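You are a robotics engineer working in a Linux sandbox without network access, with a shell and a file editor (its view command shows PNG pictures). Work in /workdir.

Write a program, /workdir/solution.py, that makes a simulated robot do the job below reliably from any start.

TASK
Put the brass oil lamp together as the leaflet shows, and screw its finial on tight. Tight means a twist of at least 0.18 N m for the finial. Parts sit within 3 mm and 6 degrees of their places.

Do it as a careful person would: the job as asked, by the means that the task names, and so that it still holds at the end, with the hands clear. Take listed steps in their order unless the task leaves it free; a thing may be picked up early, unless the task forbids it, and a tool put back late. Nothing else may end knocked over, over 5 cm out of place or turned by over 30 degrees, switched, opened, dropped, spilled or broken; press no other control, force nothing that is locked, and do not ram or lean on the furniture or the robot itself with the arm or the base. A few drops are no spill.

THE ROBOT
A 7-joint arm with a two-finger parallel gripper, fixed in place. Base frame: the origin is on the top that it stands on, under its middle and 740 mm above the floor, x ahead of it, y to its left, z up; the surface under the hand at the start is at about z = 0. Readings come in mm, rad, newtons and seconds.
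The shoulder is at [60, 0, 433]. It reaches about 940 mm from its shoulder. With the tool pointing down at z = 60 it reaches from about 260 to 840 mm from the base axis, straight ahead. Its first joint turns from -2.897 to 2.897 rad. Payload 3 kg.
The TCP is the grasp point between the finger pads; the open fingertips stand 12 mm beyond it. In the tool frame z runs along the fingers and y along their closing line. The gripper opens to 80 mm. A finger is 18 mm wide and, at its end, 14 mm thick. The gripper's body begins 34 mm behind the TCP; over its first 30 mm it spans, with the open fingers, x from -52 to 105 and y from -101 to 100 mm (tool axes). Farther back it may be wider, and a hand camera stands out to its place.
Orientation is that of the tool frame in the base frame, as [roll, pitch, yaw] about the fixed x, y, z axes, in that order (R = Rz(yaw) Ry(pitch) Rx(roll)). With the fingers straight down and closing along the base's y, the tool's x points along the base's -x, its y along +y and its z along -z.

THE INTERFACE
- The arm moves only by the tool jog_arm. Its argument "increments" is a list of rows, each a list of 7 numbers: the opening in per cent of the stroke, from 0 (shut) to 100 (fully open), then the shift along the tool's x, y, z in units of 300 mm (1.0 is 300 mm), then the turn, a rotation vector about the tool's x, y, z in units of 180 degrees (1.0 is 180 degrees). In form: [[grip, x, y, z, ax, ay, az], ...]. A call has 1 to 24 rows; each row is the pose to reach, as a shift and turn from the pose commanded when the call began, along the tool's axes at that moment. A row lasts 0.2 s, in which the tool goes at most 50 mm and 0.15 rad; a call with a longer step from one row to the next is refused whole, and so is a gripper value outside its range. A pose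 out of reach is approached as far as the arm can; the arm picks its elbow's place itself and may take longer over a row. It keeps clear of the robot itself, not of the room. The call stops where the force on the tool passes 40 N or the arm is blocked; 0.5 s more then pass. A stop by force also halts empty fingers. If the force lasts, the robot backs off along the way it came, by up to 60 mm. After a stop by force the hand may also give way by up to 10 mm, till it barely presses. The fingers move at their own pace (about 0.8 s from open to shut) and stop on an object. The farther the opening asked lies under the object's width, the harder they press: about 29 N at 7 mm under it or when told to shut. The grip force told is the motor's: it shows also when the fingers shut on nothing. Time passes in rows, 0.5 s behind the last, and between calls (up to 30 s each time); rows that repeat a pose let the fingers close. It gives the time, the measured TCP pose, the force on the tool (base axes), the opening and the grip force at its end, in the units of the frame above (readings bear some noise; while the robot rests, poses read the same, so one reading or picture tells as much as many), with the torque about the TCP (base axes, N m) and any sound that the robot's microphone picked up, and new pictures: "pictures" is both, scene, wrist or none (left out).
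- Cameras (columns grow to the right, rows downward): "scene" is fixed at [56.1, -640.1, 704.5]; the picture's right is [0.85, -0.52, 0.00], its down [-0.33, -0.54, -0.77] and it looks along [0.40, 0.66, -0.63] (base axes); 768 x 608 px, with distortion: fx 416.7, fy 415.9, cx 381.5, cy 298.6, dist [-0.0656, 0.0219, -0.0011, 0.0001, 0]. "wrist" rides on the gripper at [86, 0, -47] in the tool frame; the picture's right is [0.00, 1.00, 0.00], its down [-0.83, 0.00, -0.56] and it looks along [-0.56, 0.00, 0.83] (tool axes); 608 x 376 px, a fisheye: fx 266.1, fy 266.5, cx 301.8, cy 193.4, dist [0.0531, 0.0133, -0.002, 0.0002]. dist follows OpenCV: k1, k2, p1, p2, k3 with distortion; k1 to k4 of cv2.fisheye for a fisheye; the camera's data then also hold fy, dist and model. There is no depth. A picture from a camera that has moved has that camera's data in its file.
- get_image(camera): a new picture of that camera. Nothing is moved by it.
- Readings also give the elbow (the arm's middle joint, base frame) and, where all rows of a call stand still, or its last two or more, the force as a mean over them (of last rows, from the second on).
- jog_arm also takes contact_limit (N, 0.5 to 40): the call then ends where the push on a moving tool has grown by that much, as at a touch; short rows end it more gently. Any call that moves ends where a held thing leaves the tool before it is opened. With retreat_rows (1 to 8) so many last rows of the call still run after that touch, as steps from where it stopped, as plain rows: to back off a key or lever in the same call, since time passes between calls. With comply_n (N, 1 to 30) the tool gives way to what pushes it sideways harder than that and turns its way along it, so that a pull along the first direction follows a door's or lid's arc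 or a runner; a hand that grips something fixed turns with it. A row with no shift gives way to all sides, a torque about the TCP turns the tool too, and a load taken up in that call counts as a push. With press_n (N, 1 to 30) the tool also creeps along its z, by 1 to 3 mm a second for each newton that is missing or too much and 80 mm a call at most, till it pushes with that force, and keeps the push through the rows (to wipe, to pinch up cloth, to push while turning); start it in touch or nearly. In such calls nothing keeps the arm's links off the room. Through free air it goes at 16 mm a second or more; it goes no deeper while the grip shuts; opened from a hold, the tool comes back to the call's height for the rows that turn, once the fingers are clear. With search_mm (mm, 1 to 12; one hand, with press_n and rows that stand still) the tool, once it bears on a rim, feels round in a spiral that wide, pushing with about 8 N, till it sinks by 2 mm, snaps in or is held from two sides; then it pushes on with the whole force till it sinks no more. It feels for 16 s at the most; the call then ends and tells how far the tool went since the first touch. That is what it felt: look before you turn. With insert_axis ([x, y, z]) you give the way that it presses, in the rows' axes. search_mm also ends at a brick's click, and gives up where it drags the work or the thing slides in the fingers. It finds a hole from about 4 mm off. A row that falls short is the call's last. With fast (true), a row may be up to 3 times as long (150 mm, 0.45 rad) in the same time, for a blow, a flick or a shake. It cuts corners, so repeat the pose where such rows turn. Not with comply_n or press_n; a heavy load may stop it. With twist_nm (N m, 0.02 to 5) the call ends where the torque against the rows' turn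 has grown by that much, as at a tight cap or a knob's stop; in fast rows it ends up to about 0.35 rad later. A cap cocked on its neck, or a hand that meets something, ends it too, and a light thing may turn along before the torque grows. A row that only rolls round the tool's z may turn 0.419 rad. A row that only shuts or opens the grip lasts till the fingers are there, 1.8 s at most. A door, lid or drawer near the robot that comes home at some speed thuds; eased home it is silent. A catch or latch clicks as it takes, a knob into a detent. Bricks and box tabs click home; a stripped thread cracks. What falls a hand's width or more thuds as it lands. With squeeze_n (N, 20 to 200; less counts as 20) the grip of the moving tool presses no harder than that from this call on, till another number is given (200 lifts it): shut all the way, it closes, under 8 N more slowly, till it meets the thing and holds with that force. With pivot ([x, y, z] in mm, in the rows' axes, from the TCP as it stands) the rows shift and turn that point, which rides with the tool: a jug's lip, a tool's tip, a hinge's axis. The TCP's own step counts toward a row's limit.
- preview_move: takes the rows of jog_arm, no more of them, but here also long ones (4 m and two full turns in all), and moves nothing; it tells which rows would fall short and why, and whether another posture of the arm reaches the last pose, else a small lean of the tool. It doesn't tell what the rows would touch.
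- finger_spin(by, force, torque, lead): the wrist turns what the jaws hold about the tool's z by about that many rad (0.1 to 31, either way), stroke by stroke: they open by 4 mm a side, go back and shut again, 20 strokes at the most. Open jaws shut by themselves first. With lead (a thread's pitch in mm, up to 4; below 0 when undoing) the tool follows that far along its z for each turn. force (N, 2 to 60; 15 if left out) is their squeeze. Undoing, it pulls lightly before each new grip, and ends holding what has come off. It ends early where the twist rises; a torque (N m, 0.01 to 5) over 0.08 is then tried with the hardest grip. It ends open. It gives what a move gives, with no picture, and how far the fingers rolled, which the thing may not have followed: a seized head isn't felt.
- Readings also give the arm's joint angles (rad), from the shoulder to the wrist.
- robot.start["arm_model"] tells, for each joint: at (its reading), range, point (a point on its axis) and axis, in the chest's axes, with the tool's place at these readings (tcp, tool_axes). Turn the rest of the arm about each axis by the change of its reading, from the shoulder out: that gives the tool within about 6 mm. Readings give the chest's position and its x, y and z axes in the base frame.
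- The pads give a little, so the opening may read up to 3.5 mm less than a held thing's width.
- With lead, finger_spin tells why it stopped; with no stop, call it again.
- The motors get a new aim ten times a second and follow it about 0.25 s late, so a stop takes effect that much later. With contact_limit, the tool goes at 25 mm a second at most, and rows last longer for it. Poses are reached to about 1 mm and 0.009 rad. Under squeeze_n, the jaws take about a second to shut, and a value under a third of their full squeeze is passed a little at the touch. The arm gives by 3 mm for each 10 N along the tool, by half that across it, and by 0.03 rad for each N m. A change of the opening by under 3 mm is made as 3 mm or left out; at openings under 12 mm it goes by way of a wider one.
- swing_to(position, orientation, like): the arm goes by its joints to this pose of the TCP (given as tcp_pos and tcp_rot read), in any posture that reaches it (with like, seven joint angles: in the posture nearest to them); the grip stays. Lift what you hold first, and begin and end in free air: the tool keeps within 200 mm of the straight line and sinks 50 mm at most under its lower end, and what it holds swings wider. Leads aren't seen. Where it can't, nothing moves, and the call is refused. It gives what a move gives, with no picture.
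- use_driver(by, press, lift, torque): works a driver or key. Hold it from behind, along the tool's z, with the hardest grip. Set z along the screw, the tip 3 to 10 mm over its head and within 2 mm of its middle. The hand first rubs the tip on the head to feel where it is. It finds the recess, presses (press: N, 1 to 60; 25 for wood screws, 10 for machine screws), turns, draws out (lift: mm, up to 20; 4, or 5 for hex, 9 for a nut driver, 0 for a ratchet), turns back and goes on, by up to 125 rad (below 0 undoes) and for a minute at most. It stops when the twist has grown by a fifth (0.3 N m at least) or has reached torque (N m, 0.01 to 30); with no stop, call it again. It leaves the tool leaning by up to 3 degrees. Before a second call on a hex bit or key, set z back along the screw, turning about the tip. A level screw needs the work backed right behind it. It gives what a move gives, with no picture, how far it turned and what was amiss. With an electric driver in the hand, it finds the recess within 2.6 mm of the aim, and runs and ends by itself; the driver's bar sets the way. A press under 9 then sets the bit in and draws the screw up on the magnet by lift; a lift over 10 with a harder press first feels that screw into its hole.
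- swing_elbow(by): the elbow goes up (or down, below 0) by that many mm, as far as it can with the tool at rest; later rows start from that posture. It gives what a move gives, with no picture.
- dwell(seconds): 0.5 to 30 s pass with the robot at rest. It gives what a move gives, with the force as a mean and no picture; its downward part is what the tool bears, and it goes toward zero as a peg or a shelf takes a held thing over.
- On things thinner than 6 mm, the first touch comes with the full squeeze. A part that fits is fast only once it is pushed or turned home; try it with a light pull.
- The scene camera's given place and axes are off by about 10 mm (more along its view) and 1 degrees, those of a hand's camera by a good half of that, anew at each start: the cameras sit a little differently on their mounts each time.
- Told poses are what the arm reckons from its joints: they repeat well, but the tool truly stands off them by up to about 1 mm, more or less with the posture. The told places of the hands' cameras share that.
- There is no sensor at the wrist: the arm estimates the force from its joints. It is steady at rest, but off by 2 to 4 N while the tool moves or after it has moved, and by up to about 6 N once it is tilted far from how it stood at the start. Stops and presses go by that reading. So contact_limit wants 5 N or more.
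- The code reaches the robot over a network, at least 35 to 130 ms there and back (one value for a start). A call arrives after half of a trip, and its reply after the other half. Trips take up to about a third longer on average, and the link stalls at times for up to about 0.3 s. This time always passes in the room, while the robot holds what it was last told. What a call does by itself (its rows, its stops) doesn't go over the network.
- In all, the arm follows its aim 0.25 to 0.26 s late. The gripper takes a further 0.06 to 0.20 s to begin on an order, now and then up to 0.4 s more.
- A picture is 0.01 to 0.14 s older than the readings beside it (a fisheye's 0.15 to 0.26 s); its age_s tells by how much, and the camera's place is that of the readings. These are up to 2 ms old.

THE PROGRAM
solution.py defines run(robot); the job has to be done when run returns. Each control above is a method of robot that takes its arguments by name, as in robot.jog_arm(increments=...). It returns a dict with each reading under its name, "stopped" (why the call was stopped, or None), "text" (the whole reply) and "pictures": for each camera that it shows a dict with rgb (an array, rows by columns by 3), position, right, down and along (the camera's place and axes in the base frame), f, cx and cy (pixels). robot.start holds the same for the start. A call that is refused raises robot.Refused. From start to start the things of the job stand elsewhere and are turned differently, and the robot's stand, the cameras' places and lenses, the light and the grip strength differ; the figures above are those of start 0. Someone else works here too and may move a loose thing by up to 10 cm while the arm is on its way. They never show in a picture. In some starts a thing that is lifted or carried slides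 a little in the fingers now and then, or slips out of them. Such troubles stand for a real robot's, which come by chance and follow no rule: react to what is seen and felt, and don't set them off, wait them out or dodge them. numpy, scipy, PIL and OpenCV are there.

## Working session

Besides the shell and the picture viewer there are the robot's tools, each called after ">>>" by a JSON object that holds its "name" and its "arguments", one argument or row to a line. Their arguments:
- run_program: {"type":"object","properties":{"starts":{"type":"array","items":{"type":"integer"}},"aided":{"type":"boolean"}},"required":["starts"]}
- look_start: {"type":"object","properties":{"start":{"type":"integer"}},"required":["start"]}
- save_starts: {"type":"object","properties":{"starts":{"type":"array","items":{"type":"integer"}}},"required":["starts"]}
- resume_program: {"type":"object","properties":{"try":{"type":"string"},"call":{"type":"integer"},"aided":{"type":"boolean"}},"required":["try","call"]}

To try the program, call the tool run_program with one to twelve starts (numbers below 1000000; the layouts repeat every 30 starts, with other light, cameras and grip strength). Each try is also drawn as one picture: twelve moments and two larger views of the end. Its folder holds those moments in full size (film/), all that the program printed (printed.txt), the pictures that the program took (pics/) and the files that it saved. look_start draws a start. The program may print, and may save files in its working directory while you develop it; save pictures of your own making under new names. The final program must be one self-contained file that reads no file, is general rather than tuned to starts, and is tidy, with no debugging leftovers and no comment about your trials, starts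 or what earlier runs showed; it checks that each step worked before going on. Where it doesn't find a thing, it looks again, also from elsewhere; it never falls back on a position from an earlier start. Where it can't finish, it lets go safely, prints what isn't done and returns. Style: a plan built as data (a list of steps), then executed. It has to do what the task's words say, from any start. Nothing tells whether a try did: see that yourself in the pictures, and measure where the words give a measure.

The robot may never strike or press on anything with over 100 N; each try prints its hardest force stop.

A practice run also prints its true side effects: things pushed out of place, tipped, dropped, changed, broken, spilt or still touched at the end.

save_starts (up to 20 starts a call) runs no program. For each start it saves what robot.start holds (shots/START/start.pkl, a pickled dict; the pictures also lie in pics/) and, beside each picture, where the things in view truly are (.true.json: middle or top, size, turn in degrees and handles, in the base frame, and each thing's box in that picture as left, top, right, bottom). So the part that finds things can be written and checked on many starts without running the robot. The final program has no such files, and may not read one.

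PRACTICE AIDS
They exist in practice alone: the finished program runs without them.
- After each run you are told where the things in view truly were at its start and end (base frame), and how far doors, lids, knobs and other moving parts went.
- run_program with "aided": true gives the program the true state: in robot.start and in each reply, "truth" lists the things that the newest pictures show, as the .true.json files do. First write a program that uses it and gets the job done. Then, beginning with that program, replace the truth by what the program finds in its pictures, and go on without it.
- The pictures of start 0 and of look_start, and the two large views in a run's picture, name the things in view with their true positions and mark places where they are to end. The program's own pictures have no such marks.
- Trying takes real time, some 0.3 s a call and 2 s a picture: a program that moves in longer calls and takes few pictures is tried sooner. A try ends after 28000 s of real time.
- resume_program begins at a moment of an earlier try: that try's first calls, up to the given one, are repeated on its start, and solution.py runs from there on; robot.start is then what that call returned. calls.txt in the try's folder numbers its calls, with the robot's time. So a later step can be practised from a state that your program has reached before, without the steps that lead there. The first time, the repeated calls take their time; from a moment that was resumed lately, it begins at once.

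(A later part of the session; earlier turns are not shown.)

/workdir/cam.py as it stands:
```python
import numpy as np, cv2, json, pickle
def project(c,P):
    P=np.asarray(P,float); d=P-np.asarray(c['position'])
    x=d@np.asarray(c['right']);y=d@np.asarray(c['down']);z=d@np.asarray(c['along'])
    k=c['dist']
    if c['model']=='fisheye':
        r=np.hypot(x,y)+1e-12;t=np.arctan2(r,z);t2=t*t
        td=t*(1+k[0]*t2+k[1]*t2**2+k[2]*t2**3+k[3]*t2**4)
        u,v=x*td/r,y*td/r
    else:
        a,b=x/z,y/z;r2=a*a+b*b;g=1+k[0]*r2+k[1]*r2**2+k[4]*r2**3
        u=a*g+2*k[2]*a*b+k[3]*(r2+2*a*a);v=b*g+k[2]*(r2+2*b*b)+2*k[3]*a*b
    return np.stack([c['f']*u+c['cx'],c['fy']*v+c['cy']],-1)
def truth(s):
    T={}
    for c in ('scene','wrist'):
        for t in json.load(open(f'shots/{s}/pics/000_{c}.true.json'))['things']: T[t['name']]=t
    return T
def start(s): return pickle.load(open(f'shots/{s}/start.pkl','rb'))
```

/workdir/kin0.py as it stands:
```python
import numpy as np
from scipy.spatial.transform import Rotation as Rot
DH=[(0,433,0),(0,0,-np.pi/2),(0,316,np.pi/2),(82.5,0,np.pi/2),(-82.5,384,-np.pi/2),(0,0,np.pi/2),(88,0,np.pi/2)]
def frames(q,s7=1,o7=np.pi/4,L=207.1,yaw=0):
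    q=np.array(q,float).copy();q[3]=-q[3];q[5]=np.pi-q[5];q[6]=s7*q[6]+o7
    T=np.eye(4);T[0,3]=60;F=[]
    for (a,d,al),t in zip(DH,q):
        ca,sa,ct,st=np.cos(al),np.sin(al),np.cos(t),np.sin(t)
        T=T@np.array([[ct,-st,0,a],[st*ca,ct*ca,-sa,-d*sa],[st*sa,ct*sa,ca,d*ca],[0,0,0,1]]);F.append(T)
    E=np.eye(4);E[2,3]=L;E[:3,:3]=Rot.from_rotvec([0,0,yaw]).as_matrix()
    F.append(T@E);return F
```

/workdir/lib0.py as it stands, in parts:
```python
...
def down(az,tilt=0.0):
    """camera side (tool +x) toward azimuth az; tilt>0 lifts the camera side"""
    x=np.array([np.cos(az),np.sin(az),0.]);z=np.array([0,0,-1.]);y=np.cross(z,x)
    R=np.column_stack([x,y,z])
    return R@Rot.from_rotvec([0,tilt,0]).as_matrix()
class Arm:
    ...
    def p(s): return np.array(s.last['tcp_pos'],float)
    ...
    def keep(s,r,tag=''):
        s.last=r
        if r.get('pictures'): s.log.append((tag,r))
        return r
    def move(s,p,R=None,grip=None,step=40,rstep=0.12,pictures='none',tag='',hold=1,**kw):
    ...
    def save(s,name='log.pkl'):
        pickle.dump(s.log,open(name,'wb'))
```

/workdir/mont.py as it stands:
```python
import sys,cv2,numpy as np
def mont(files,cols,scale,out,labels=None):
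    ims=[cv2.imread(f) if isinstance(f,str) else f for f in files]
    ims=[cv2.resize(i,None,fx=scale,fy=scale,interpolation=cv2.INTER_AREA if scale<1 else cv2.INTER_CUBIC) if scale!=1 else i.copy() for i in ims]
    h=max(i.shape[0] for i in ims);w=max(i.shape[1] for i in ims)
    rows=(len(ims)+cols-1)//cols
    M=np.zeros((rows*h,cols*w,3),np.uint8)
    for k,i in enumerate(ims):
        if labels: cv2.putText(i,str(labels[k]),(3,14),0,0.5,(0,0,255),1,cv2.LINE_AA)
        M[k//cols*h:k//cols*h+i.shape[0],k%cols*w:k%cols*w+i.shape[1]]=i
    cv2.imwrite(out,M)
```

View /workdir/tmp/a.png

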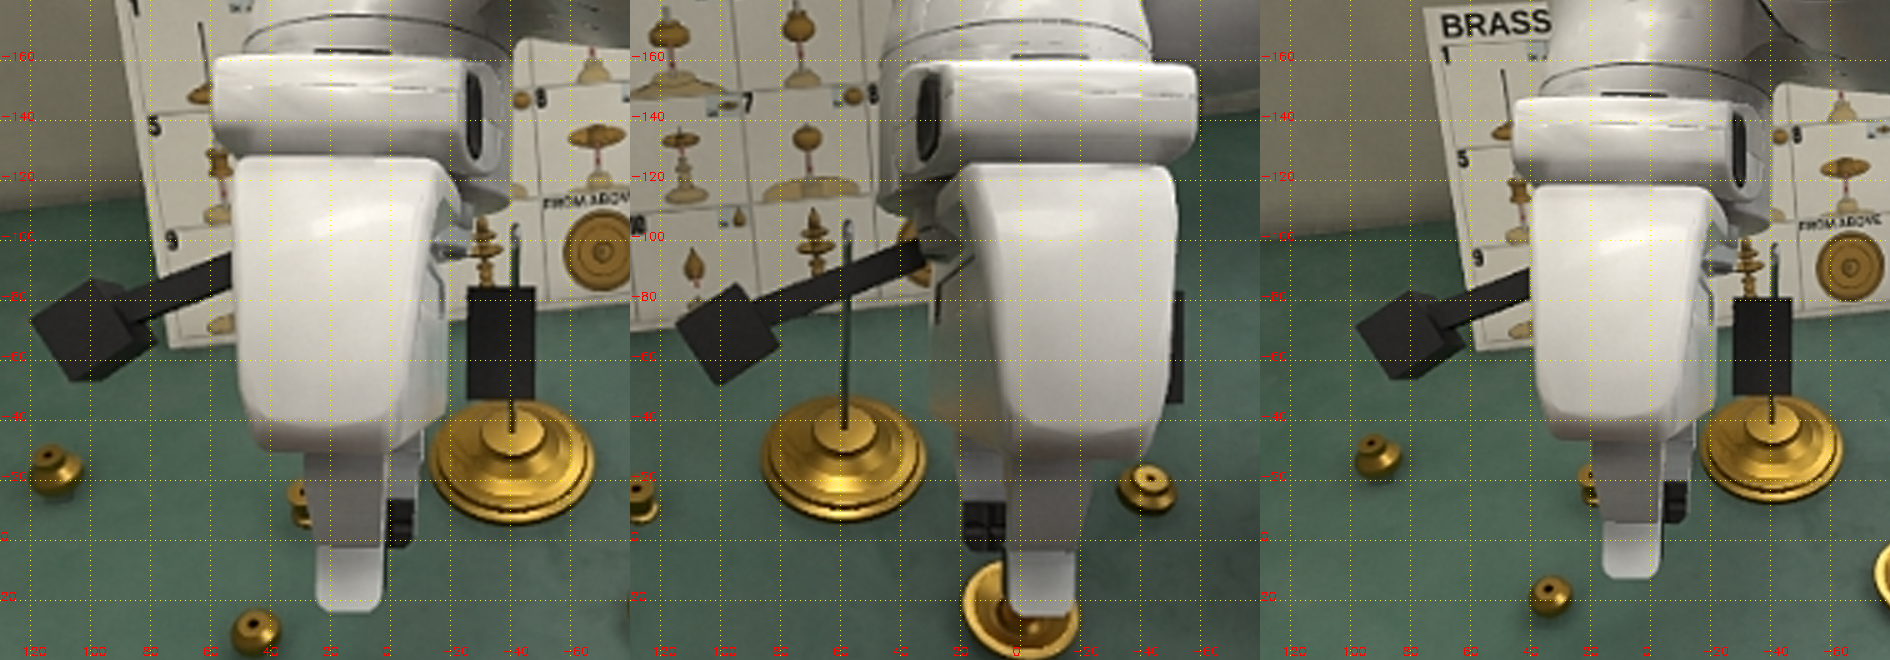

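```bash
cd /workdir; cat > explore.py <<'E'
def box(x,y,z,s=12):
    g=np.meshgrid(*[np.linspace(a,b,max(2,int((b-a)/s)+1)) for a,b in (x,y,z)])
    return np.stack(g,-1).reshape(-1,3)
HAND=np.vstack([box((-22,22),(-104,104),(-110,-34)),box((-52,-30),(-18,18),(-84,-45)),box((75,110),(-14,14),(-84,-50)),box((-50,50),(-90,90),(-260,-100),20)])
def clear(p,R,T):
    P=p+HAND@R.T;d=P[:,2].min()+10
    for n,t in T.items():
        c=np.array(t['centre']);r=np.hypot(*(P[:,:2]-c[:2]).T)
        if n=='leaflet':
            y=np.radians(t['yaw']);Q=(P-c)@Rot.from_rotvec([0,0,y]).as_matrix()
            d=min(d,(np.abs(Q)-np.array(t['size'])/2).max(1).min())
        elif n=='lamp foot':
            d=min(d,np.maximum(r-60,P[:,2]-210).min())
    d=min(d,(np.abs(P-[-22,50,50])-[175,172,50]).max(1).min())
    return d
def eul(R): return [float(v) for v in Rot.from_matrix(R).as_euler('xyz')]
def brief(r): return ' '.join(l for l in r['text'].split('\n') if not l.startswith(('chest','joints allow','elbow','joint angles')))
def run(robot):
    a=Arm(robot)
    T={t['name']:t for t in robot.start['truth']}
    T['leaflet']=dict(centre=[678,-82,133],size=[420,193,265],yaw=-138)
    r=a.move(a.p+[0,0,80],pictures='both')
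    T.update({t['name']:t for t in r['truth']})
    Lc=np.array(T['lamp foot']['centre'])*[1,1,0];Lb=np.arctan2(Lc[1],Lc[0]-60)
    def swing(p,R):
        b=np.arctan2(p[1],p[0]-60)
        a.keep(robot.swing_to(position=[float(v) for v in p],orientation=eul(R),like=[float(b),0,0,2.2,0,0.9,-0.8]))
    RL=down(Lb+np.pi)
    swing(Lc+[0,0,320],RL)
    for h in (320,235):
        for d in (-0.9,0,0.9,2.0):
            a.move(Lc+[0,0,h],down(Lb+np.pi+d),pictures='wrist',tag='cal');print(a.last['joint angles'])
    a.move(Lc+[0,0,320],RL)
    for n,w,hz in [('bell piece',40,14),('vase piece',36,17),('disc piece',46,14),('spool piece',24,14),('large oil dish',20,26),('ball piece',30,15),('small oil dish',20,25),('cone piece',30,14)]:
        t=T[n];c=np.array(t['centre'])*[1,1,0];b=np.arctan2(c[1],c[0]-60)
        best=max((min(15,min(clear(c+[0,0,hz+h],down(b+np.pi+d),T) for h in range(0,280,20)))-abs(d),d) for d in np.arange(-3.14,3.2,0.26))
        R=down(b+np.pi+best[1]);print(n,best)
        swing(c+[0,0,300],R)
        a.move(c+[0,0,150],R,pictures='wrist',tag='look '+n,grip=min(100,(w+(10 if 'dish' in n else 20))/0.8))
        a.move(c+[0,0,hz+35],R,pictures='wrist',tag='pre '+n)
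        a.move(c+[0,0,hz],R,step=10,pictures='wrist',tag='at '+n)
        a.grip=0
        r=a.keep(robot.jog_arm(increments=[[0,0,0,0,0,0,0]]*2,squeeze_n=40,pictures='wrist'),'shut '+n);print(brief(r))
        r=a.move(c+[0,0,60],R,pictures='wrist',tag='lift '+n)
        r=a.move(c+[0,0,300],R)
        swing(Lc+[0,0,300],RL)
        r=a.move(Lc+[0,0,207+hz+25],RL,pictures='wrist',tag='hover '+n)
        r=a.move(Lc+[0,0,207+hz+5],RL,pictures='wrist',tag='near '+n);print(brief(r))
        lo=max(180,{'small oil dish':163,'cone piece':185}.get(n,0)+hz)
        r=a.move(Lc+[0,0,lo],RL,step=3,contact_limit=6,pictures='wrist',tag='in '+n);print(brief(r))
        if r['stopped'] and a.p[2]>lo+5:
            r=a.keep(robot.jog_arm(increments=[[0,0,0,0,0,0,0]]*3,press_n=8,search_mm=3,pictures='wrist'),'search '+n);print(brief(r))
            r=a.move([*a.p[:2],lo],RL,step=3,contact_limit=6,pictures='wrist',tag='in '+n);print(brief(r))
        a.grip=min(100,(w+12)/0.8)
        r=a.keep(robot.jog_arm(increments=[[a.grip,0,0,0,0,0,0]]*2,pictures='wrist'),'open '+n);print(brief(r))
        print([(t['name'],t['centre'],t['tilt']) for t in r['truth'] if t['name'] in (n,'lamp foot')])
        a.move(Lc+[0,0,300],RL,pictures='wrist',tag='after '+n)
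    a.save()
E
cat lib0.py explore.py > solution.py
```

```text
(no output)
```

>>> {"name": "run_program", "arguments": {
  "starts": [12],
  "aided": true
}}

```text
start 12: the program crashed; ended at 32 s after 13 calls; force stops 0; side effects: none; picture: runs/006_start12/film.png
truly, at the start (base frame, mm): lamp foot middle [476.0, 79.0, 103.0], turned -153.0 degrees; bell piece middle [280.0, -8.0, 9.0], turned -168.0 degrees; vase piece middle [731.0, 270.0, 15.0], turned -6.0 degrees; disc piece middle [322.0, -103.0, 6.0], turned -146.0 degrees; spool piece middle [566.0, 196.0, 12.0], turned -32.0 degrees; large oil dish middle [168.0, -223.0, 13.0], turned -146.0 degrees; ball piece middle [527.0, 289.0, 10.0], turned 103.0 degrees; small oil dish middle [312.0, 131.0, 11.0], turned -60.0 degrees; cone piece middle [373.0, -21.0, 6.0], turned 38.0 degrees; finial middle [338.0, 323.0, 14.0], turned -177.0 degrees; leaflet middle [678.0, -82.0, 133.0], turned -138.0 degrees
truly, at the end (base frame, mm): lamp foot middle [476.0, 79.0, 103.0], turned -153.0 degrees; bell piece middle [280.0, -8.0, 9.0], turned -168.0 degrees; vase piece middle [731.0, 270.0, 15.0], turned -6.0 degrees; disc piece middle [322.0, -103.0, 6.0], turned -146.0 degrees; spool piece middle [566.0, 196.0, 12.0], turned -32.0 degrees; large oil dish middle [168.0, -223.0, 13.0], turned -146.0 degrees; ball piece middle [527.0, 289.0, 10.0], turned 103.0 degrees; small oil dish middle [312.0, 131.0, 11.0], turned -60.0 degrees; cone piece middle [373.0, -21.0, 6.0], turned 38.0 degrees; finial middle [338.0, 323.0, 14.0], turned -177.0 degrees; leaflet middle [678.0, -82.0, 133.0], turned -138.0 degrees
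[-0.414, -0.239, 0.616, 2.609, 0.206, 0.738, 0.742]
[-0.284, -0.223, 0.483, 2.609, 0.152, 0.735, -0.112]
[-0.164, -0.213, 0.36, 2.613, 0.108, 0.733, -0.977]
[-0.082, -0.206, 0.278, 2.613, 0.08, 0.728, -2.056]
[-0.241, 0.021, 0.426, 2.653, -0.017, 0.469, 0.909]
[-0.243, 0.019, 0.428, 2.655, -0.012, 0.469, 0.003]
[-0.244, 0.023, 0.429, 2.655, -0.03, 0.468, -0.871]
[-0.251, 0.021, 0.435, 2.653, -0.012, 0.471, -1.993]
bell piece (np.float64(14.980000000000002), np.float64(-0.019999999999997353))
Traceback (most recent call last):
  File "solution.py", line 72, in run
    swing(c+[0,0,300],R)
    ~~~~~^^^^^^^^^^^^^^^
  File "solution.py", line 61, in swing
    a.keep(robot.swing_to(position=[float(v) for v in p],orientation=eul(R),like=[float(b),0,0,2.2,0,0.9,-0.8]))
           ~~~~~~~~~~~~~~^^^^^^^^^^^^^^^^^^^^^^^^^^^^^^^^^^^^^^^^^^^^^^^^^^^^^^^^^^^^^^^^^^^^^^^^^^^^^^^^^^^^^^
Refused: it found no way there; nothing moved
```

```bash
cd /workdir; python3 - <<'E'
from kin0 import *
from cam import *
import pickle
L=pickle.load(open('runs/005_start12/log.pkl','rb'))
A=[]
for tag,r in L:
    if 'wrist' not in r['pictures']: continue
    F=frames(r['joint angles'],yaw=3*np.pi/4)[-1]
    R=Rot.from_euler('xyz',r['tcp_rot']).as_matrix();w=r['pictures']['wrist']
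    Rc=np.column_stack([w['right'],w['down'],w['along']])
    A.append([*(R.T@(w['position']-r['tcp_pos'])),*(F[:3,:3].T@(w['position']-F[:3,3])),*(R.T@(F[:3,3]-r['tcp_pos'])),*Rot.from_matrix(R.T@Rc).as_rotvec()*1000,*Rot.from_matrix(F[:3,:3].T@Rc).as_rotvec()*1000])
A=np.array(A);np.set_printoptions(suppress=True,linewidth=200);print(A.mean(0).round(2));print(A.std(0).round(2))
print(Rot.from_rotvec(A.mean(0)[9:12]/1000).as_matrix())
from mont import *
import glob
f=sorted(glob.glob('runs/006_start12/pics/*wrist.png'))
mont([f[2],f[4],f[6],f[8]],2,1.3,'tmp/a.png')
E
```

```text
[  85.7     0.06  -47.63   85.72   -0.04  -47.69   -0.04    0.09    0.03 -468.09 -467.56 1519.31 -467.99 -467.26 1519.28]
[0.5  0.58 0.4  0.55 0.63 0.4  0.37 0.33 0.29 1.29 1.6  1.15 1.49 1.58 1.19]
[[ 0.00046209 -0.82685575 -0.56241386]
 [ 0.99999987  0.00026777  0.00042795]
 [-0.00020326 -0.56241399  0.82685577]]
```

View /workdir/tmp/a.png

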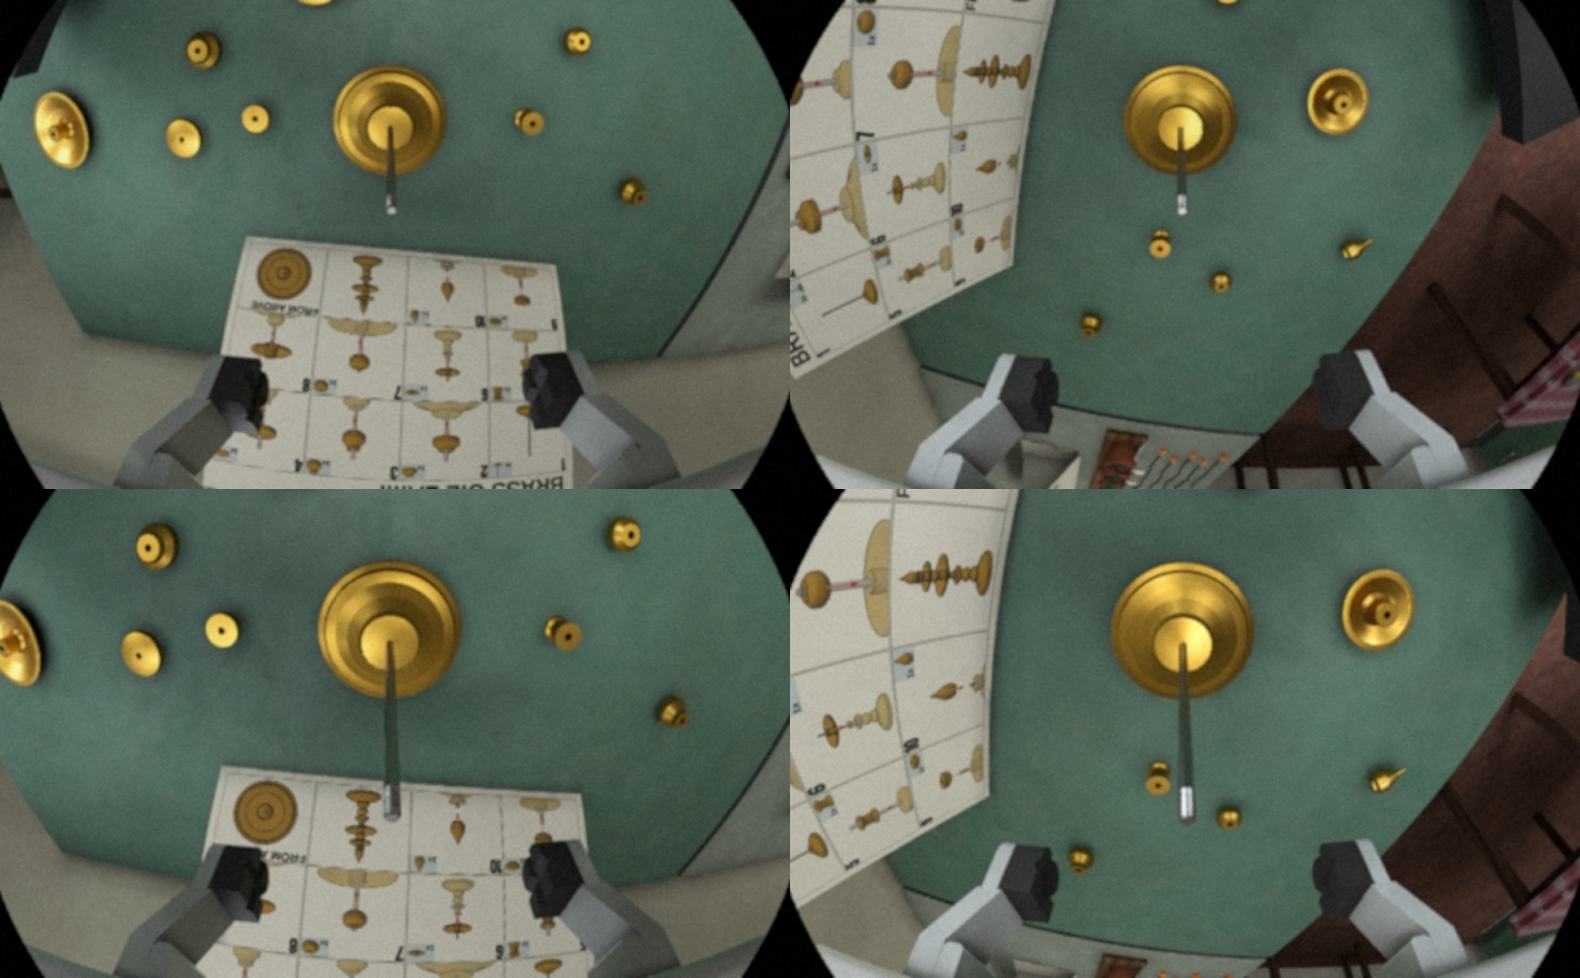

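```bash
cd /workdir; python3 - <<'E'
from kin0 import *
from cam import *
import pickle
np.set_printoptions(suppress=True,linewidth=200)
M=np.array([[0,-0.8268,-0.5625],[1,0,0],[0,-0.5625,0.8268]])
for run in ('004_start0','005_start12'):
  L=pickle.load(open(f'runs/{run}/log.pkl','rb'))
  for tag,r in L[:22]:
    if 'wrist' not in r['pictures']: continue
    F=frames(r['joint angles'],yaw=3*np.pi/4)[-1]
    R=Rot.from_euler('xyz',r['tcp_rot']).as_matrix();w=r['pictures']['wrist']
    Rc=np.column_stack([w['right'],w['down'],w['along']])@M.T
    pc=w['position']-Rc@[85.7,0,-47.6]
    print(np.round(r['tcp_pos']),'cam-tcp',(pc-r['tcp_pos']).round(1),(Rot.from_matrix(Rc@R.T).as_rotvec()*1000).round(1),'fk-tcp',(F[:3,3]-r['tcp_pos']).round(1),(Rot.from_matrix(F[:3,:3]@R.T).as_rotvec()*1000).round(1))
E
```

```text
[ 420. -100.  449.] cam-tcp [-0.4  0.5  0.1] [-1.4 -2.  -0. ] fk-tcp [ 0.2 -0.4  0.3] [-0.2 -2.  -1. ]
[ 230. -420.  470.] cam-tcp [-0.4  0.6 -0.1] [ 0.1 -1.3  0.5] fk-tcp [ 0.1  0.4 -0.2] [1.5 0.5 1. ]
[ 230. -420.  470.] cam-tcp [-0.3  0.6  0.1] [-0.7 -1.2 -0.1] fk-tcp [ 0.3  0.1 -0.1] [-1.3  1.1  0.9]
[ 270. -229.  200.] cam-tcp [-0.6  0.6  0. ] [-1.4 -1.   0.3] fk-tcp [-0.6 -0.2 -0.3] [ 0.4  0.8 -2. ]
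[ 269. -228.   90.] cam-tcp [-0.8  0.4  0. ] [-0.1 -1.2  0.8] fk-tcp [-0.2  0.1 -0.4] [ 1.6 -0.3  1.5]
[ 269. -228.   45.] cam-tcp [-0.5  0.5  0.1] [-1.7 -1.5 -0.1] fk-tcp [-0.3  0.  -0.2] [-0.4  0.  -1.2]
[ 279. -134.  200.] cam-tcp [-0.3  0.5 -0.1] [-0.5 -1.   0.6] fk-tcp [ 0.1  0.4 -0.3] [0.9 0.3 1.9]
[288. -58.  90.] cam-tcp [-0.3  0.4 -0.1] [-0.9 -1.4 -0.9] fk-tcp [-0.   0.1 -0.2] [ 0.1 -0.8 -1.4]
[289. -59.  46.] cam-tcp [-0.4  0.2 -0. ] [-0.4  0.1  0.2] fk-tcp [ 0.4  0.1 -0.5] [0.2 1.  2.9]
[381. -61. 201.] cam-tcp [-0.5  0.1 -0.1] [-1.3 -1.2  0.2] fk-tcp [ 0.2 -0.  -0.1] [-0.1  0.2  1.4]
[381. -61.  90.] cam-tcp [-0.5  0.5  0.1] [-1.9  0.2  0.4] fk-tcp [-0.1  0.2  0. ] [-0.8  1.1  1.3]
[381. -61.  44.] cam-tcp [-0.5  0.2 -0. ] [-0.2  0.1  0.6] fk-tcp [ 0.  -0.3  0.1] [1.1 0.7 0.3]
[484. -35. 385.] cam-tcp [-0.3  0.4 -0.1] [-2.7 -0.8  0.5] fk-tcp [ 0.3 -0.1 -0.3] [-1.2 -0.2 -0.1]
[338. 291. 148.] cam-tcp [-0.4  0.8  0. ] [-0.2 -0.   1. ] fk-tcp [-0.2 -0.1 -0.3] [0.1 1.8 0.2]
[338. 291.  47.] cam-tcp [-0.3  0.5  0.5] [-1.1 -0.5 -0.3] fk-tcp [-0.6 -0.2  0.3] [-0.1  0.3  0.7]
[305. 128. 148.] cam-tcp [-0.2  0.6  0.2] [-1.2 -1.6  1.5] fk-tcp [0.4 0.1 0.5] [ 0.7 -1.5 -0.7]
[305. 126.  48.] cam-tcp [-0.2  0.5  0.2] [-2.3 -0.2  0.5] fk-tcp [-0.1  0.   0.1] [-0.   1.1 -0.9]
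[308. 124. 147.] cam-tcp [-0.1  0.7  0. ] [-2.7 -0.1  1.3] fk-tcp [0.3 0.2 0.1] [-1.6 -1.4  2.1]
[308. 124.  48.] cam-tcp [-0.3  0.9  0.1] [-2.  -0.5 -0.2] fk-tcp [ 0.2  0.  -0.1] [-0.3 -0.9 -2.3]
[494. 288. 147.] cam-tcp [-0.1  0.7 -0.1] [-1.9  0.   1.8] fk-tcp [ 0.3 -0.6 -0.4] [-0.9  1.4  0.6]
[495. 289.  48.] cam-tcp [-0.4  0.5  0. ] [-1.9 -1.7 -0.4] fk-tcp [ 0.1 -0.2 -0.2] [ 0.  -1.7 -0.6]
[560. 288. 148.] cam-tcp [-0.3  0.9 -0. ] [-1.1 -0.7  0.8] fk-tcp [ 0.6 -0.3  0.4] [ 0.2 -0.7 -1.2]
[560. 289.  48.] cam-tcp [-0.3  0.8  0.1] [-0.5 -0.4  0.3] fk-tcp [-0.4 -0.3 -0.4] [ 0.   0.9 -0. ]
[755. 247. 147.] cam-tcp [-0.2  0.8  0.3] [-2.5 -0.5  0.3] fk-tcp [ 0.5 -0.4  0.5] [-1.  -0.3 -0.6]
[754. 247.  48.] cam-tcp [-0.3  0.9  0.3] [-2.7 -0.7  0.1] fk-tcp [0.2 0.7 0.7] [-1.3 -1.5  1.1]
[763. 269. 147.] cam-tcp [-0.4  0.9  0.3] [-2.3  0.1  0.1] fk-tcp [-0.4  0.9  0. ] [ 0.9  1.3 -0.2]
[763. 270.  48.] cam-tcp [-0.6  1.  -0. ] [-1.4  0.4  0.4] fk-tcp [0.2 0.  0.3] [ 0.4  0.1 -0.1]
[533. 197. 148.] cam-tcp [-0.2  0.5 -0.1] [-1.1 -0.9 -0.8] fk-tcp [-0.3 -0.5 -0.4] [ 0.5  1.2 -1.4]
[533. 196.  48.] cam-tcp [-0.3  0.8  0.2] [-1.2 -0.4 -0.4] fk-tcp [-0.   0.3  0.1] [ 0.9  0.4 -1.1]
[589. 172. 147.] cam-tcp [-0.4  1.   0.1] [-2.4 -0.6 -0.3] fk-tcp [-0.3  0.5 -0.9] [-1.3  0.1  0.2]
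```

```bash
mkdir -p /workdir/src; cd /workdir; cat > src/b_body.py <<'E'


# ---------------------------------------------------------------- geometry

UP = np.array([0.0, 0.0, 1.0])


def unit(v):
    return v / np.linalg.norm(v, axis=-1, keepdims=True)


def heading(angle):
    return np.array([np.cos(angle), np.sin(angle), 0.0])


def spin(vector):
    return Rotation.from_rotvec(vector).as_matrix()


def rotvec(matrix):
    return Rotation.from_matrix(matrix).as_rotvec()


def wrap(angle):
    return (angle + np.pi) % (2 * np.pi) - np.pi


def hand_down(azimuth, tilt=0.0):
    """Tool axes with the camera toward azimuth; a tilt over 0 raises the camera."""
    x = heading(azimuth)
    return np.column_stack([x, np.cross(-UP, x), -UP]) @ spin([0, tilt, 0])


class Pose(NamedTuple):
    p: np.ndarray
    R: np.ndarray

    def shifted(self, shift):
        return Pose(self.p + shift, self.R)

    def at_height(self, z):
        return Pose(np.array([self.p[0], self.p[1], z]), self.R)

    def between(self, other, step, turn_step):
        """Evenly spaced poses after this one, up to the other."""
        shift, turn = other.p - self.p, rotvec(self.R.T @ other.R)
        n = max(1, int(np.ceil(max(np.linalg.norm(shift) / step, np.linalg.norm(turn) / turn_step))))
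        return [Pose(self.p + shift * k / n, self.R @ spin(turn * k / n)) for k in range(1, n + 1)]


# ---------------------------------------------------------------- the arm's model

SHOULDER = np.array([60.0, 0.0, 433.0])
LINKS = [(0, 0, 0), (0, 0, -1), (0, 316, 1), (82.5, 0, 1), (-82.5, 384, -1), (0, 0, 1), (88, 0, 1)]
JOINT_SIGN = np.array([1, 1, 1, -1, 1, -1, 1])
JOINT_ZERO = np.array([0, 0, 0, 0, 0, np.pi, np.pi])
JOINT_LOW = np.array([-2.86, -1.72, -2.86, 0.55, -2.86, -0.57, -3.64])
JOINT_HIGH = np.array([2.86, 1.72, 2.86, 3.03, 2.86, 3.12, 2.07])
TOOL_LENGTH = 207.1


def link_frames(q):
    """The frames of the seven links and of the tool, as 4 x 4 matrices."""
    frame = np.eye(4)
    frame[:3, 3] = SHOULDER
    frames = []
    for (a, d, quarter), angle in zip(LINKS, JOINT_SIGN * q + JOINT_ZERO):
        c, s, flat = np.cos(angle), np.sin(angle), 1 - abs(quarter)
        frame = frame @ np.array([[c, -s, 0, a],
                                  [s * flat, c * flat, -quarter, -d * quarter],
                                  [s * quarter, c * quarter, flat, d * flat],
                                  [0, 0, 0, 1]])
        frames.append(frame)
    tool = frame.copy()
    tool[:3, 3] += TOOL_LENGTH * frame[:3, 2]
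    return np.array(frames + [tool])


def solve_joints(pose, q, rounds=40):
    """Joint angles near q for a pose, kept off their limits; None if there are none."""
    q = np.array(q, float)
    for _ in range(rounds):
        frames = link_frames(q)
        p, R = frames[7, :3, 3], frames[7, :3, :3]
        error = np.r_[(pose.p - p) / 300, rotvec(pose.R @ R.T)]
        push = np.maximum(JOINT_LOW + 0.2 - q, 0) - np.maximum(q - JOINT_HIGH + 0.2, 0)
        axes = frames[:7, :3, 2] * JOINT_SIGN[:, None]
        jacobian = np.hstack([np.cross(axes, p - frames[:7, :3, 3]) / 300, axes]).T
        inverse = jacobian.T @ np.linalg.inv(jacobian @ jacobian.T + 1e-4 * np.eye(6))
        step = inverse @ (error - jacobian @ push) + push
        if np.abs(error).max() < 2e-3 and np.abs(step).max() < 5e-3:
            inside = np.all((q > JOINT_LOW + 0.08) & (q < JOINT_HIGH - 0.08))
            return q if inside else None
        q += step * min(1.0, 0.4 / np.abs(step).max())
    return None


def postures(pose):
    """Elbow-up postures for a pose, the most upright first."""
    wrist = pose.p - TOOL_LENGTH * pose.R[:, 2] - SHOULDER
    bearing = np.arctan2(wrist[1], wrist[0])
    azimuth = np.arctan2(pose.R[1, 1], pose.R[0, 1]) + np.pi / 2
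    roll = wrap(bearing + np.pi - azimuth + 0.79) - 0.79
    for side in (0.0, 0.7, -0.7):
        q = solve_joints(pose, [bearing - side, 0.5, side, 2.2, 0.0, 0.5, roll])
        if q is not None:
            yield q


def box_points(x, y, z, spacing=14.0):
    """Points on the faces of a box, as spheres without a radius."""
    lines = [np.linspace(a, b, int(np.ceil((b - a) / spacing)) + 1) for a, b in (x, y, z)]
    grid = np.stack(np.meshgrid(*lines), -1).reshape(-1, 3)
    outer = np.any((grid == grid.min(0)) | (grid == grid.max(0)), axis=1)
    return np.c_[grid[outer], np.zeros(outer.sum())]


HAND = np.vstack([
    box_points((-21, 21), (-102, 102), (-76, -35)),
    box_points((-32, 32), (-104, 104), (-110, -76)),
    box_points((-53, -31), (-17, 17), (-84, -45)),
    box_points((-32, 32), (-90, -40), (-138, -108)),
    [(93, y, -67, 18) for y in (-6, 6)],
    [(x, 0, -105 + 0.38 * x, 9) for x in (35, 48, 61, 74)],
    [(0, 0, z, 47) for z in (-140, -170, -200, -230)],
])
ARM_SPHERES = {
    2: [(0, 0, -100, 62), (60, 50, 0, 65)],
    3: [(0, 0, 50, 62), (-82, 95, 0, 62)],
    4: [(0, 0, 0, 56), (0, 45, 0, 56), (0, 80, 0, 54), (0, 75, -60, 45), (0, 60, -120, 48),
        (0, 25, -175, 56), (0, 0, -230, 60)],
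    5: [(45, 0, 0, 52)],
}


def finger_points(gap):
    finger = np.vstack([box_points((-9, 9), (gap / 2, gap / 2 + 14), (-6, 12), 7.0),
                        box_points((-10, 10), (gap / 2 + 6, gap / 2 + 26), (-35, -12), 10.0)])
    return np.vstack([finger, finger * [1, -1, 1, 1]])


def placed(spheres, R, p):
    spheres = np.asarray(spheres, float)
    return np.c_[spheres[:, :3] @ R.T + p, spheres[:, 3]]


def arm_spheres(q):
    frames = link_frames(q)
    return np.vstack([placed(s, frames[k, :3, :3], frames[k, :3, 3]) for k, s in ARM_SPHERES.items()])


# ---------------------------------------------------------------- obstacles

class Post(NamedTuple):
    """An upright cylinder that the robot keeps a margin from."""
    xy: tuple
    radius: float
    top: float
    margin: float
    bottom: float = -50.0

    def distance(self, points):
        out = np.hypot(*(points[:, :2] - self.xy).T) - self.radius
        over = np.maximum(points[:, 2] - self.top, self.bottom - points[:, 2])
        return np.where((out > 0) & (over > 0), np.hypot(out, over), np.maximum(out, over))


class Block(NamedTuple):
    """A convex body, given by its faces, that the robot keeps a margin from."""
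    normals: np.ndarray
    offsets: np.ndarray
    margin: float

    def distance(self, points):
        return (points @ self.normals.T - self.offsets).max(axis=1)


def room_left(spheres, obstacles):
    """The least distance beyond the margins; below 0 is too close."""
    return min((o.distance(spheres[:, :3]) - spheres[:, 3]).min() - o.margin for o in obstacles)


STAND = [
    Block(np.vstack([np.eye(3), -np.eye(3)]), np.array([152, 222, 100, 200, 122, -68]), 5.0),
    Post((0, 0), 95, 70, 5.0),
    Post(SHOULDER[:2], 72, 300, 10.0, bottom=100),
    Post((0, 0), 105, 190, 10.0, bottom=100),
    Post(SHOULDER[:2], 105, 480, 10.0, bottom=300),
    Post((-165, 185), 45, 2000, 25.0),
]
E
cat > src/a_head.py <<'E'
from typing import NamedTuple

import cv2
import numpy as np
from scipy import ndimage
from scipy.optimize import least_squares
from scipy.spatial.transform import Rotation
E
cat src/a_head.py src/b_body.py > body.py; python3 - <<'E'
from body import *
from cam import *
import time
L=pickle.load(open('runs/005_start12/log.pkl','rb'))
for t,r in L[:8:2]:
    F=link_frames(np.array(r['joint angles']))[-1];R=Rotation.from_euler('xyz',r['tcp_rot']).as_matrix()
    print((F[:3,3]-r['tcp_pos']).round(1),rotvec(F[:3,:3].T@R).round(3))
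for p,az,tl in [((476,79,200),0.188+np.pi,0),((476,79,200),0.188,0),((280,-8,14),np.pi,0),((825,337,17),np.pi+0.4,-0.3),((825,337,17),0.4,0.3),((176,50,17),0.4+np.pi,0.7),((-263,-113,26),0.3,0),((-263,-113,26),1.5,0)]:
    t=time.time();Q=list(postures(Pose(np.array(p,float),hand_down(az,tl))));print(p,round(time.time()-t,3),[q.round(2).tolist() for q in Q])
from mont import mont
ims=[]
for s in (0,6,11):
    d=start(s);c=d['pictures']['scene'];im=c['rgb'][...,::-1].copy();q=np.array(d['joint angles']);F=link_frames(q)[-1]
    S=np.vstack([arm_spheres(q),placed(np.vstack([HAND,finger_points(80)]),F[:3,:3],F[:3,3])])
    for x in S:
        uv=project(c,x[:3]);cv2.circle(im,tuple(int(v) for v in uv),int(x[3]*c['f']/((x[:3]-c['position'])@c['along'])),(0,0,255),1)
    ims.append(im[:400,50:650])
mont(ims,3,1,'tmp/a.png')
E
```

```text
[ 0.3 -0.1 -0.3] [-0.001  0.    -0.   ]
[0.1 0.1 0.1] [ 0.    -0.     0.001]
[ 0.4 -0.1  0.4] [ 0.    -0.002 -0.002]
[-0.6 -0.2  0.3] [0.    0.    0.001]
(476, 79, 200) 0.002 [[0.19, 0.12, -0.0, 2.65, 0.0, 0.37, -0.0], [-0.45, 0.15, 0.59, 2.65, -0.23, 0.38, 0.17], [0.82, 0.15, -0.59, 2.65, 0.23, 0.38, -0.17]]
(476, 79, 200) 0.002 [[0.19, 0.12, 0.0, 2.65, -0.0, 0.37, -3.14], [-0.45, 0.15, 0.59, 2.65, -0.23, 0.38, -2.97], [0.82, 0.15, -0.59, 2.65, 0.23, 0.38, -3.31]]
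(280, -8, 14) 0.003 []
(825, 337, 17) 0.023 []
(825, 337, 17) 0.023 []
(176, 50, 17) 0.003 [[0.4, 0.72, 0.0, 2.84, 0.0, 0.29, 0.0], [0.07, 0.74, 0.1, 2.8, -0.64, 0.37, 0.45], [0.74, 0.74, -0.1, 2.8, 0.65, 0.37, -0.45]]
(-263, -113, 26) 0.019 []
(-263, -113, 26) 0.019 []
```

View /workdir/tmp/a.png

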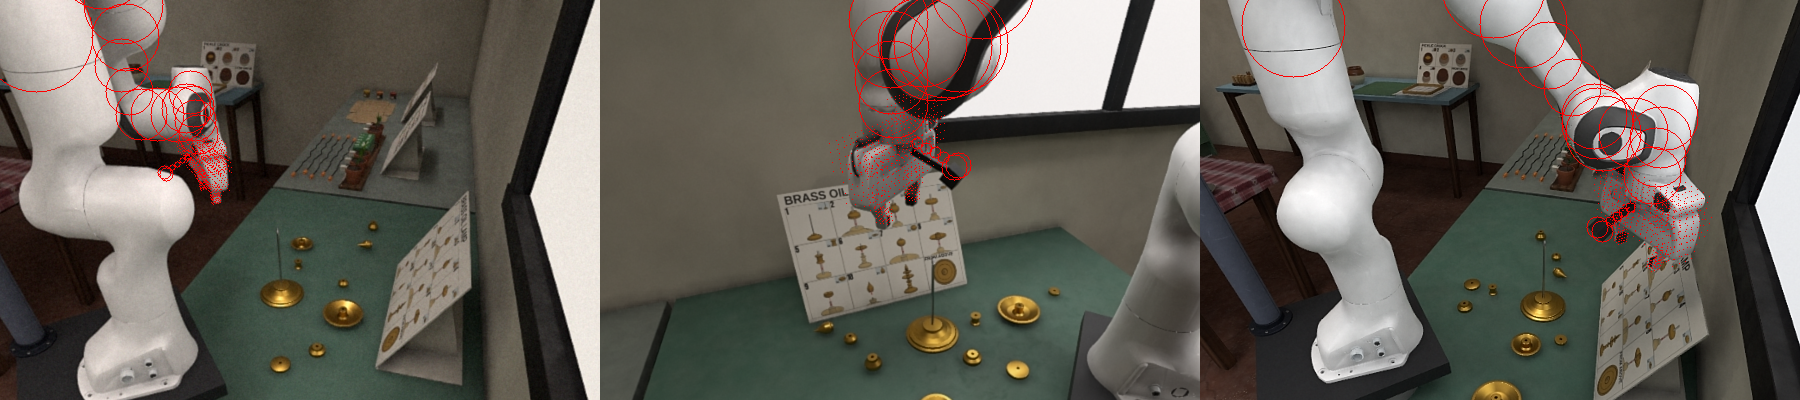

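```bash
cd /workdir; python3 - <<'E'
from body import *
import body
src=open('body.py').read().replace("        q += step * min","        print(q.round(2),np.abs(error).max().round(4),np.abs(step).max().round(4))\n        q += step * min")
ns={};exec(src,ns)
b=-2.805
ns['solve_joints'](Pose(np.array([-263,-113,26.]),hand_down(0.3)),[b+0.7,0.5,-0.7,2.2,0,0.5,0],12)
ns['solve_joints'](Pose(np.array([825,337,17.]),hand_down(0.41,0.7)),[0.41,0.5,0,2.2,0,0.5,-3.14],12)
E
```

```text
[-2.11  0.5  -0.7   2.2   0.    0.5   0.  ] 0.7502 0.7484
[-2.15  0.42 -0.58  2.6   0.14  0.18 -0.02] 0.3788 0.6859
[-2.5   0.48 -0.18  2.7   0.35 -0.04 -0.16] 0.2065 0.4611
[-2.9   0.62  0.19  2.7   0.35 -0.22 -0.23] 0.0724 0.0742
[-2.86  0.69  0.11  2.68  0.32 -0.24 -0.24] 0.0043 0.0177
[-2.86  0.69  0.11  2.68  0.3  -0.24 -0.23] 0.0001 0.0175
[-2.85  0.69  0.1   2.68  0.29 -0.24 -0.21] 0.0001 0.0173
[-2.85  0.69  0.1   2.69  0.27 -0.24 -0.19] 0.0 0.017
[-2.85  0.69  0.09  2.69  0.25 -0.24 -0.18] 0.0 0.0168
[-2.85  0.69  0.09  2.69  0.23 -0.24 -0.17] 0.0 0.0166
[-2.84  0.69  0.08  2.69  0.22 -0.24 -0.15] 0.0 0.0164
[-2.84  0.69  0.07  2.69  0.2  -0.24 -0.14] 0.0 0.0161
[ 0.41  0.5   0.    2.2   0.    0.5  -3.14] 0.9042 0.8682
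[ 0.41  0.83  0.    1.92 -0.    0.1  -3.14] 0.5494 0.6157
[ 0.42  1.17 -0.    1.52 -0.   -0.1  -3.13] 0.2649 0.4652
[ 0.42  1.42 -0.01  1.12  0.   -0.08 -3.13] 0.0819 0.2352
[ 0.42  1.55 -0.01  0.88  0.    0.01 -3.13] 0.0137 0.0648
[ 0.42  1.58 -0.01  0.82  0.    0.04 -3.13] 0.0011 0.006
```

```bash
cd /workdir; python3 - <<'E'
s=open('src/b_body.py').read()
a=s.index('def solve_joints');b=s.index('def box_points')
s=s[:a]+'''def solve_joints(pose, q, swivel=0.0):
    """Joint angles near q for a pose, kept off their limits; None if there are none.

    swivel moves the elbow round the line from shoulder to wrist on the way.
    """
    q = np.array(q, float)
    for k in range(24):
        frames = link_frames(q)
        p, R = frames[7, :3, 3], frames[7, :3, :3]
        error = np.r_[(pose.p - p) / 300, rotvec(pose.R @ R.T)]
        axes = frames[:7, :3, 2] * JOINT_SIGN[:, None]
        jacobian = np.hstack([np.cross(axes, p - frames[:7, :3, 3]) / 300, axes]).T
        left, gains, right = np.linalg.svd(jacobian)
        idle = right[6] * np.copysign(1.0, right[6, 0])
        push = np.maximum(JOINT_LOW + 0.2 - q, 0) - np.maximum(q - JOINT_HIGH + 0.2, 0)
        slide = idle @ push / (idle ** 2 @ (push != 0) + 0.05) if k < 16 else 0.0
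        slide = np.clip(slide + swivel, -0.25, 0.25)
        swivel -= np.clip(swivel, -0.25, 0.25)
        if np.abs(error).max() < 2e-3 and abs(slide) < 0.02:
            return q if np.all((q > JOINT_LOW + 0.06) & (q < JOINT_HIGH - 0.06)) else None
        step = right[:6].T @ (left.T @ error * gains / (gains ** 2 + 1e-4))
        q += step * min(1.0, 0.4 / max(np.abs(step).max(), 1e-9)) + slide * idle
    return None


def postures(pose):
    """Elbow-up postures for a pose, the most upright first."""
    wrist = pose.p - TOOL_LENGTH * pose.R[:, 2] - SHOULDER
    bearing = np.clip(np.arctan2(wrist[1], wrist[0]), -2.6, 2.6)
    azimuth = np.arctan2(pose.R[1, 1], pose.R[0, 1]) + np.pi / 2
    roll = wrap(bearing + np.pi - azimuth + 0.79) - 0.79
    q = solve_joints(pose, [bearing, 0.7, 0.0, 2.2, 0.0, 0.2, roll])
    if q is not None:
        yield q
        for swivel in (0.8, -0.8):
            other = solve_joints(pose, q, swivel)
            if other is not None:
                yield other


'''+s[b:]
s=s.replace('0.55, -2.86, -0.57','0.52, -2.86, -0.57')
open('src/b_body.py','w').write(s)
E
cat src/a_head.py src/b_body.py > body.py; python3 - <<'E'
from body import *
import time
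for p,az,tl in [((476,79,200),0.188+np.pi,0),((476,79,200),0.188,0),((280,-8,14),np.pi,0),((280,-8,14),np.pi,0.2),((825,337,17),np.pi+0.4,-0.5),((825,337,17),0.4,0.5),((825,337,17),0.4,0.7),((176,50,17),0.4+np.pi,0.7),((-263,-113,26),0.3,0),((-263,-113,26),1.5,0),((400,0,360),np.pi,0),((400,0,360),np.pi,0.7),((400,0,360),0,0.7)]:
    t=time.time();Q=list(postures(Pose(np.array(p,float),hand_down(az,tl))));print(p,round(time.time()-t,3),[q.round(2).tolist() for q in Q])
E
```

```text
(476, 79, 200) 0.005 [[0.19, 0.12, 0.0, 2.65, -0.0, 0.37, -0.0], [0.74, 0.15, -0.52, 2.65, 0.2, 0.37, -0.14], [-0.37, 0.15, 0.52, 2.65, -0.2, 0.37, 0.14]]
(476, 79, 200) 0.004 [[0.19, 0.12, 0.0, 2.65, -0.0, 0.37, -3.14], [0.74, 0.15, -0.52, 2.65, 0.2, 0.37, -3.28], [-0.37, 0.15, 0.52, 2.65, -0.2, 0.37, -3.0]]
(280, -8, 14) 0.001 []
(280, -8, 14) 0.004 [[-0.02, 0.72, -0.01, 2.88, -0.0, -0.26, -0.02], [0.11, 0.75, -0.25, 2.84, -0.6, -0.27, 0.48], [-0.15, 0.75, 0.24, 2.84, 0.59, -0.27, -0.52]]
(825, 337, 17) 0.008 [[0.42, 1.58, -0.01, 0.7, -0.0, 0.36, 0.02], [0.43, 1.59, -0.03, 0.69, 0.03, 0.36, 0.01], [0.41, 1.59, 0.02, 0.69, -0.05, 0.36, 0.04]]
(825, 337, 17) 0.009 [[0.42, 1.58, -0.01, 0.7, -0.0, 0.36, -3.12], [0.43, 1.59, -0.03, 0.69, 0.03, 0.36, -3.13], [0.41, 1.59, 0.02, 0.69, -0.05, 0.36, -3.1]]
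(825, 337, 17) 0.01 [[0.43, 1.59, -0.02, 0.81, 0.0, 0.04, -3.11], [0.44, 1.59, -0.04, 0.81, 0.08, 0.04, -3.16], [0.4, 1.59, 0.01, 0.81, -0.13, 0.05, -3.02]]
(176, 50, 17) 0.003 [[0.4, 0.72, 0.0, 2.84, 0.0, 0.29, 0.0], [0.7, 0.73, -0.08, 2.8, 0.6, 0.36, -0.42], [0.1, 0.73, 0.09, 2.8, -0.59, 0.35, 0.42]]
(-263, -113, 26) 0.005 [[-2.67, 0.72, -0.27, 2.63, -0.79, -0.25, 0.73], [-2.5, 0.79, -0.48, 2.51, -1.28, -0.35, 1.25], [-2.67, 0.72, -0.28, 2.63, -0.79, -0.25, 0.74]]
(-263, -113, 26) 0.005 [[-2.67, 0.72, -0.27, 2.63, -0.79, -0.25, -0.47], [-2.5, 0.79, -0.48, 2.51, -1.28, -0.35, 0.05], [-2.67, 0.72, -0.28, 2.63, -0.79, -0.25, -0.46]]
(400, 0, 360) 0.003 [[0.0, -0.56, -0.0, 2.81, -0.0, 0.89, 0.0], [0.46, -0.62, -0.48, 2.8, -0.34, 0.94, 0.27], [-0.46, -0.62, 0.48, 2.8, 0.34, 0.94, -0.27]]
(400, 0, 360) 0.003 [[-0.0, -0.08, -0.0, 2.34, 0.0, 1.58, 0.0], [0.57, -0.1, -0.56, 2.34, -0.03, 1.59, 0.04], [-0.57, -0.1, 0.56, 2.34, 0.03, 1.59, -0.04]]
(400, 0, 360) 0.001 []
```

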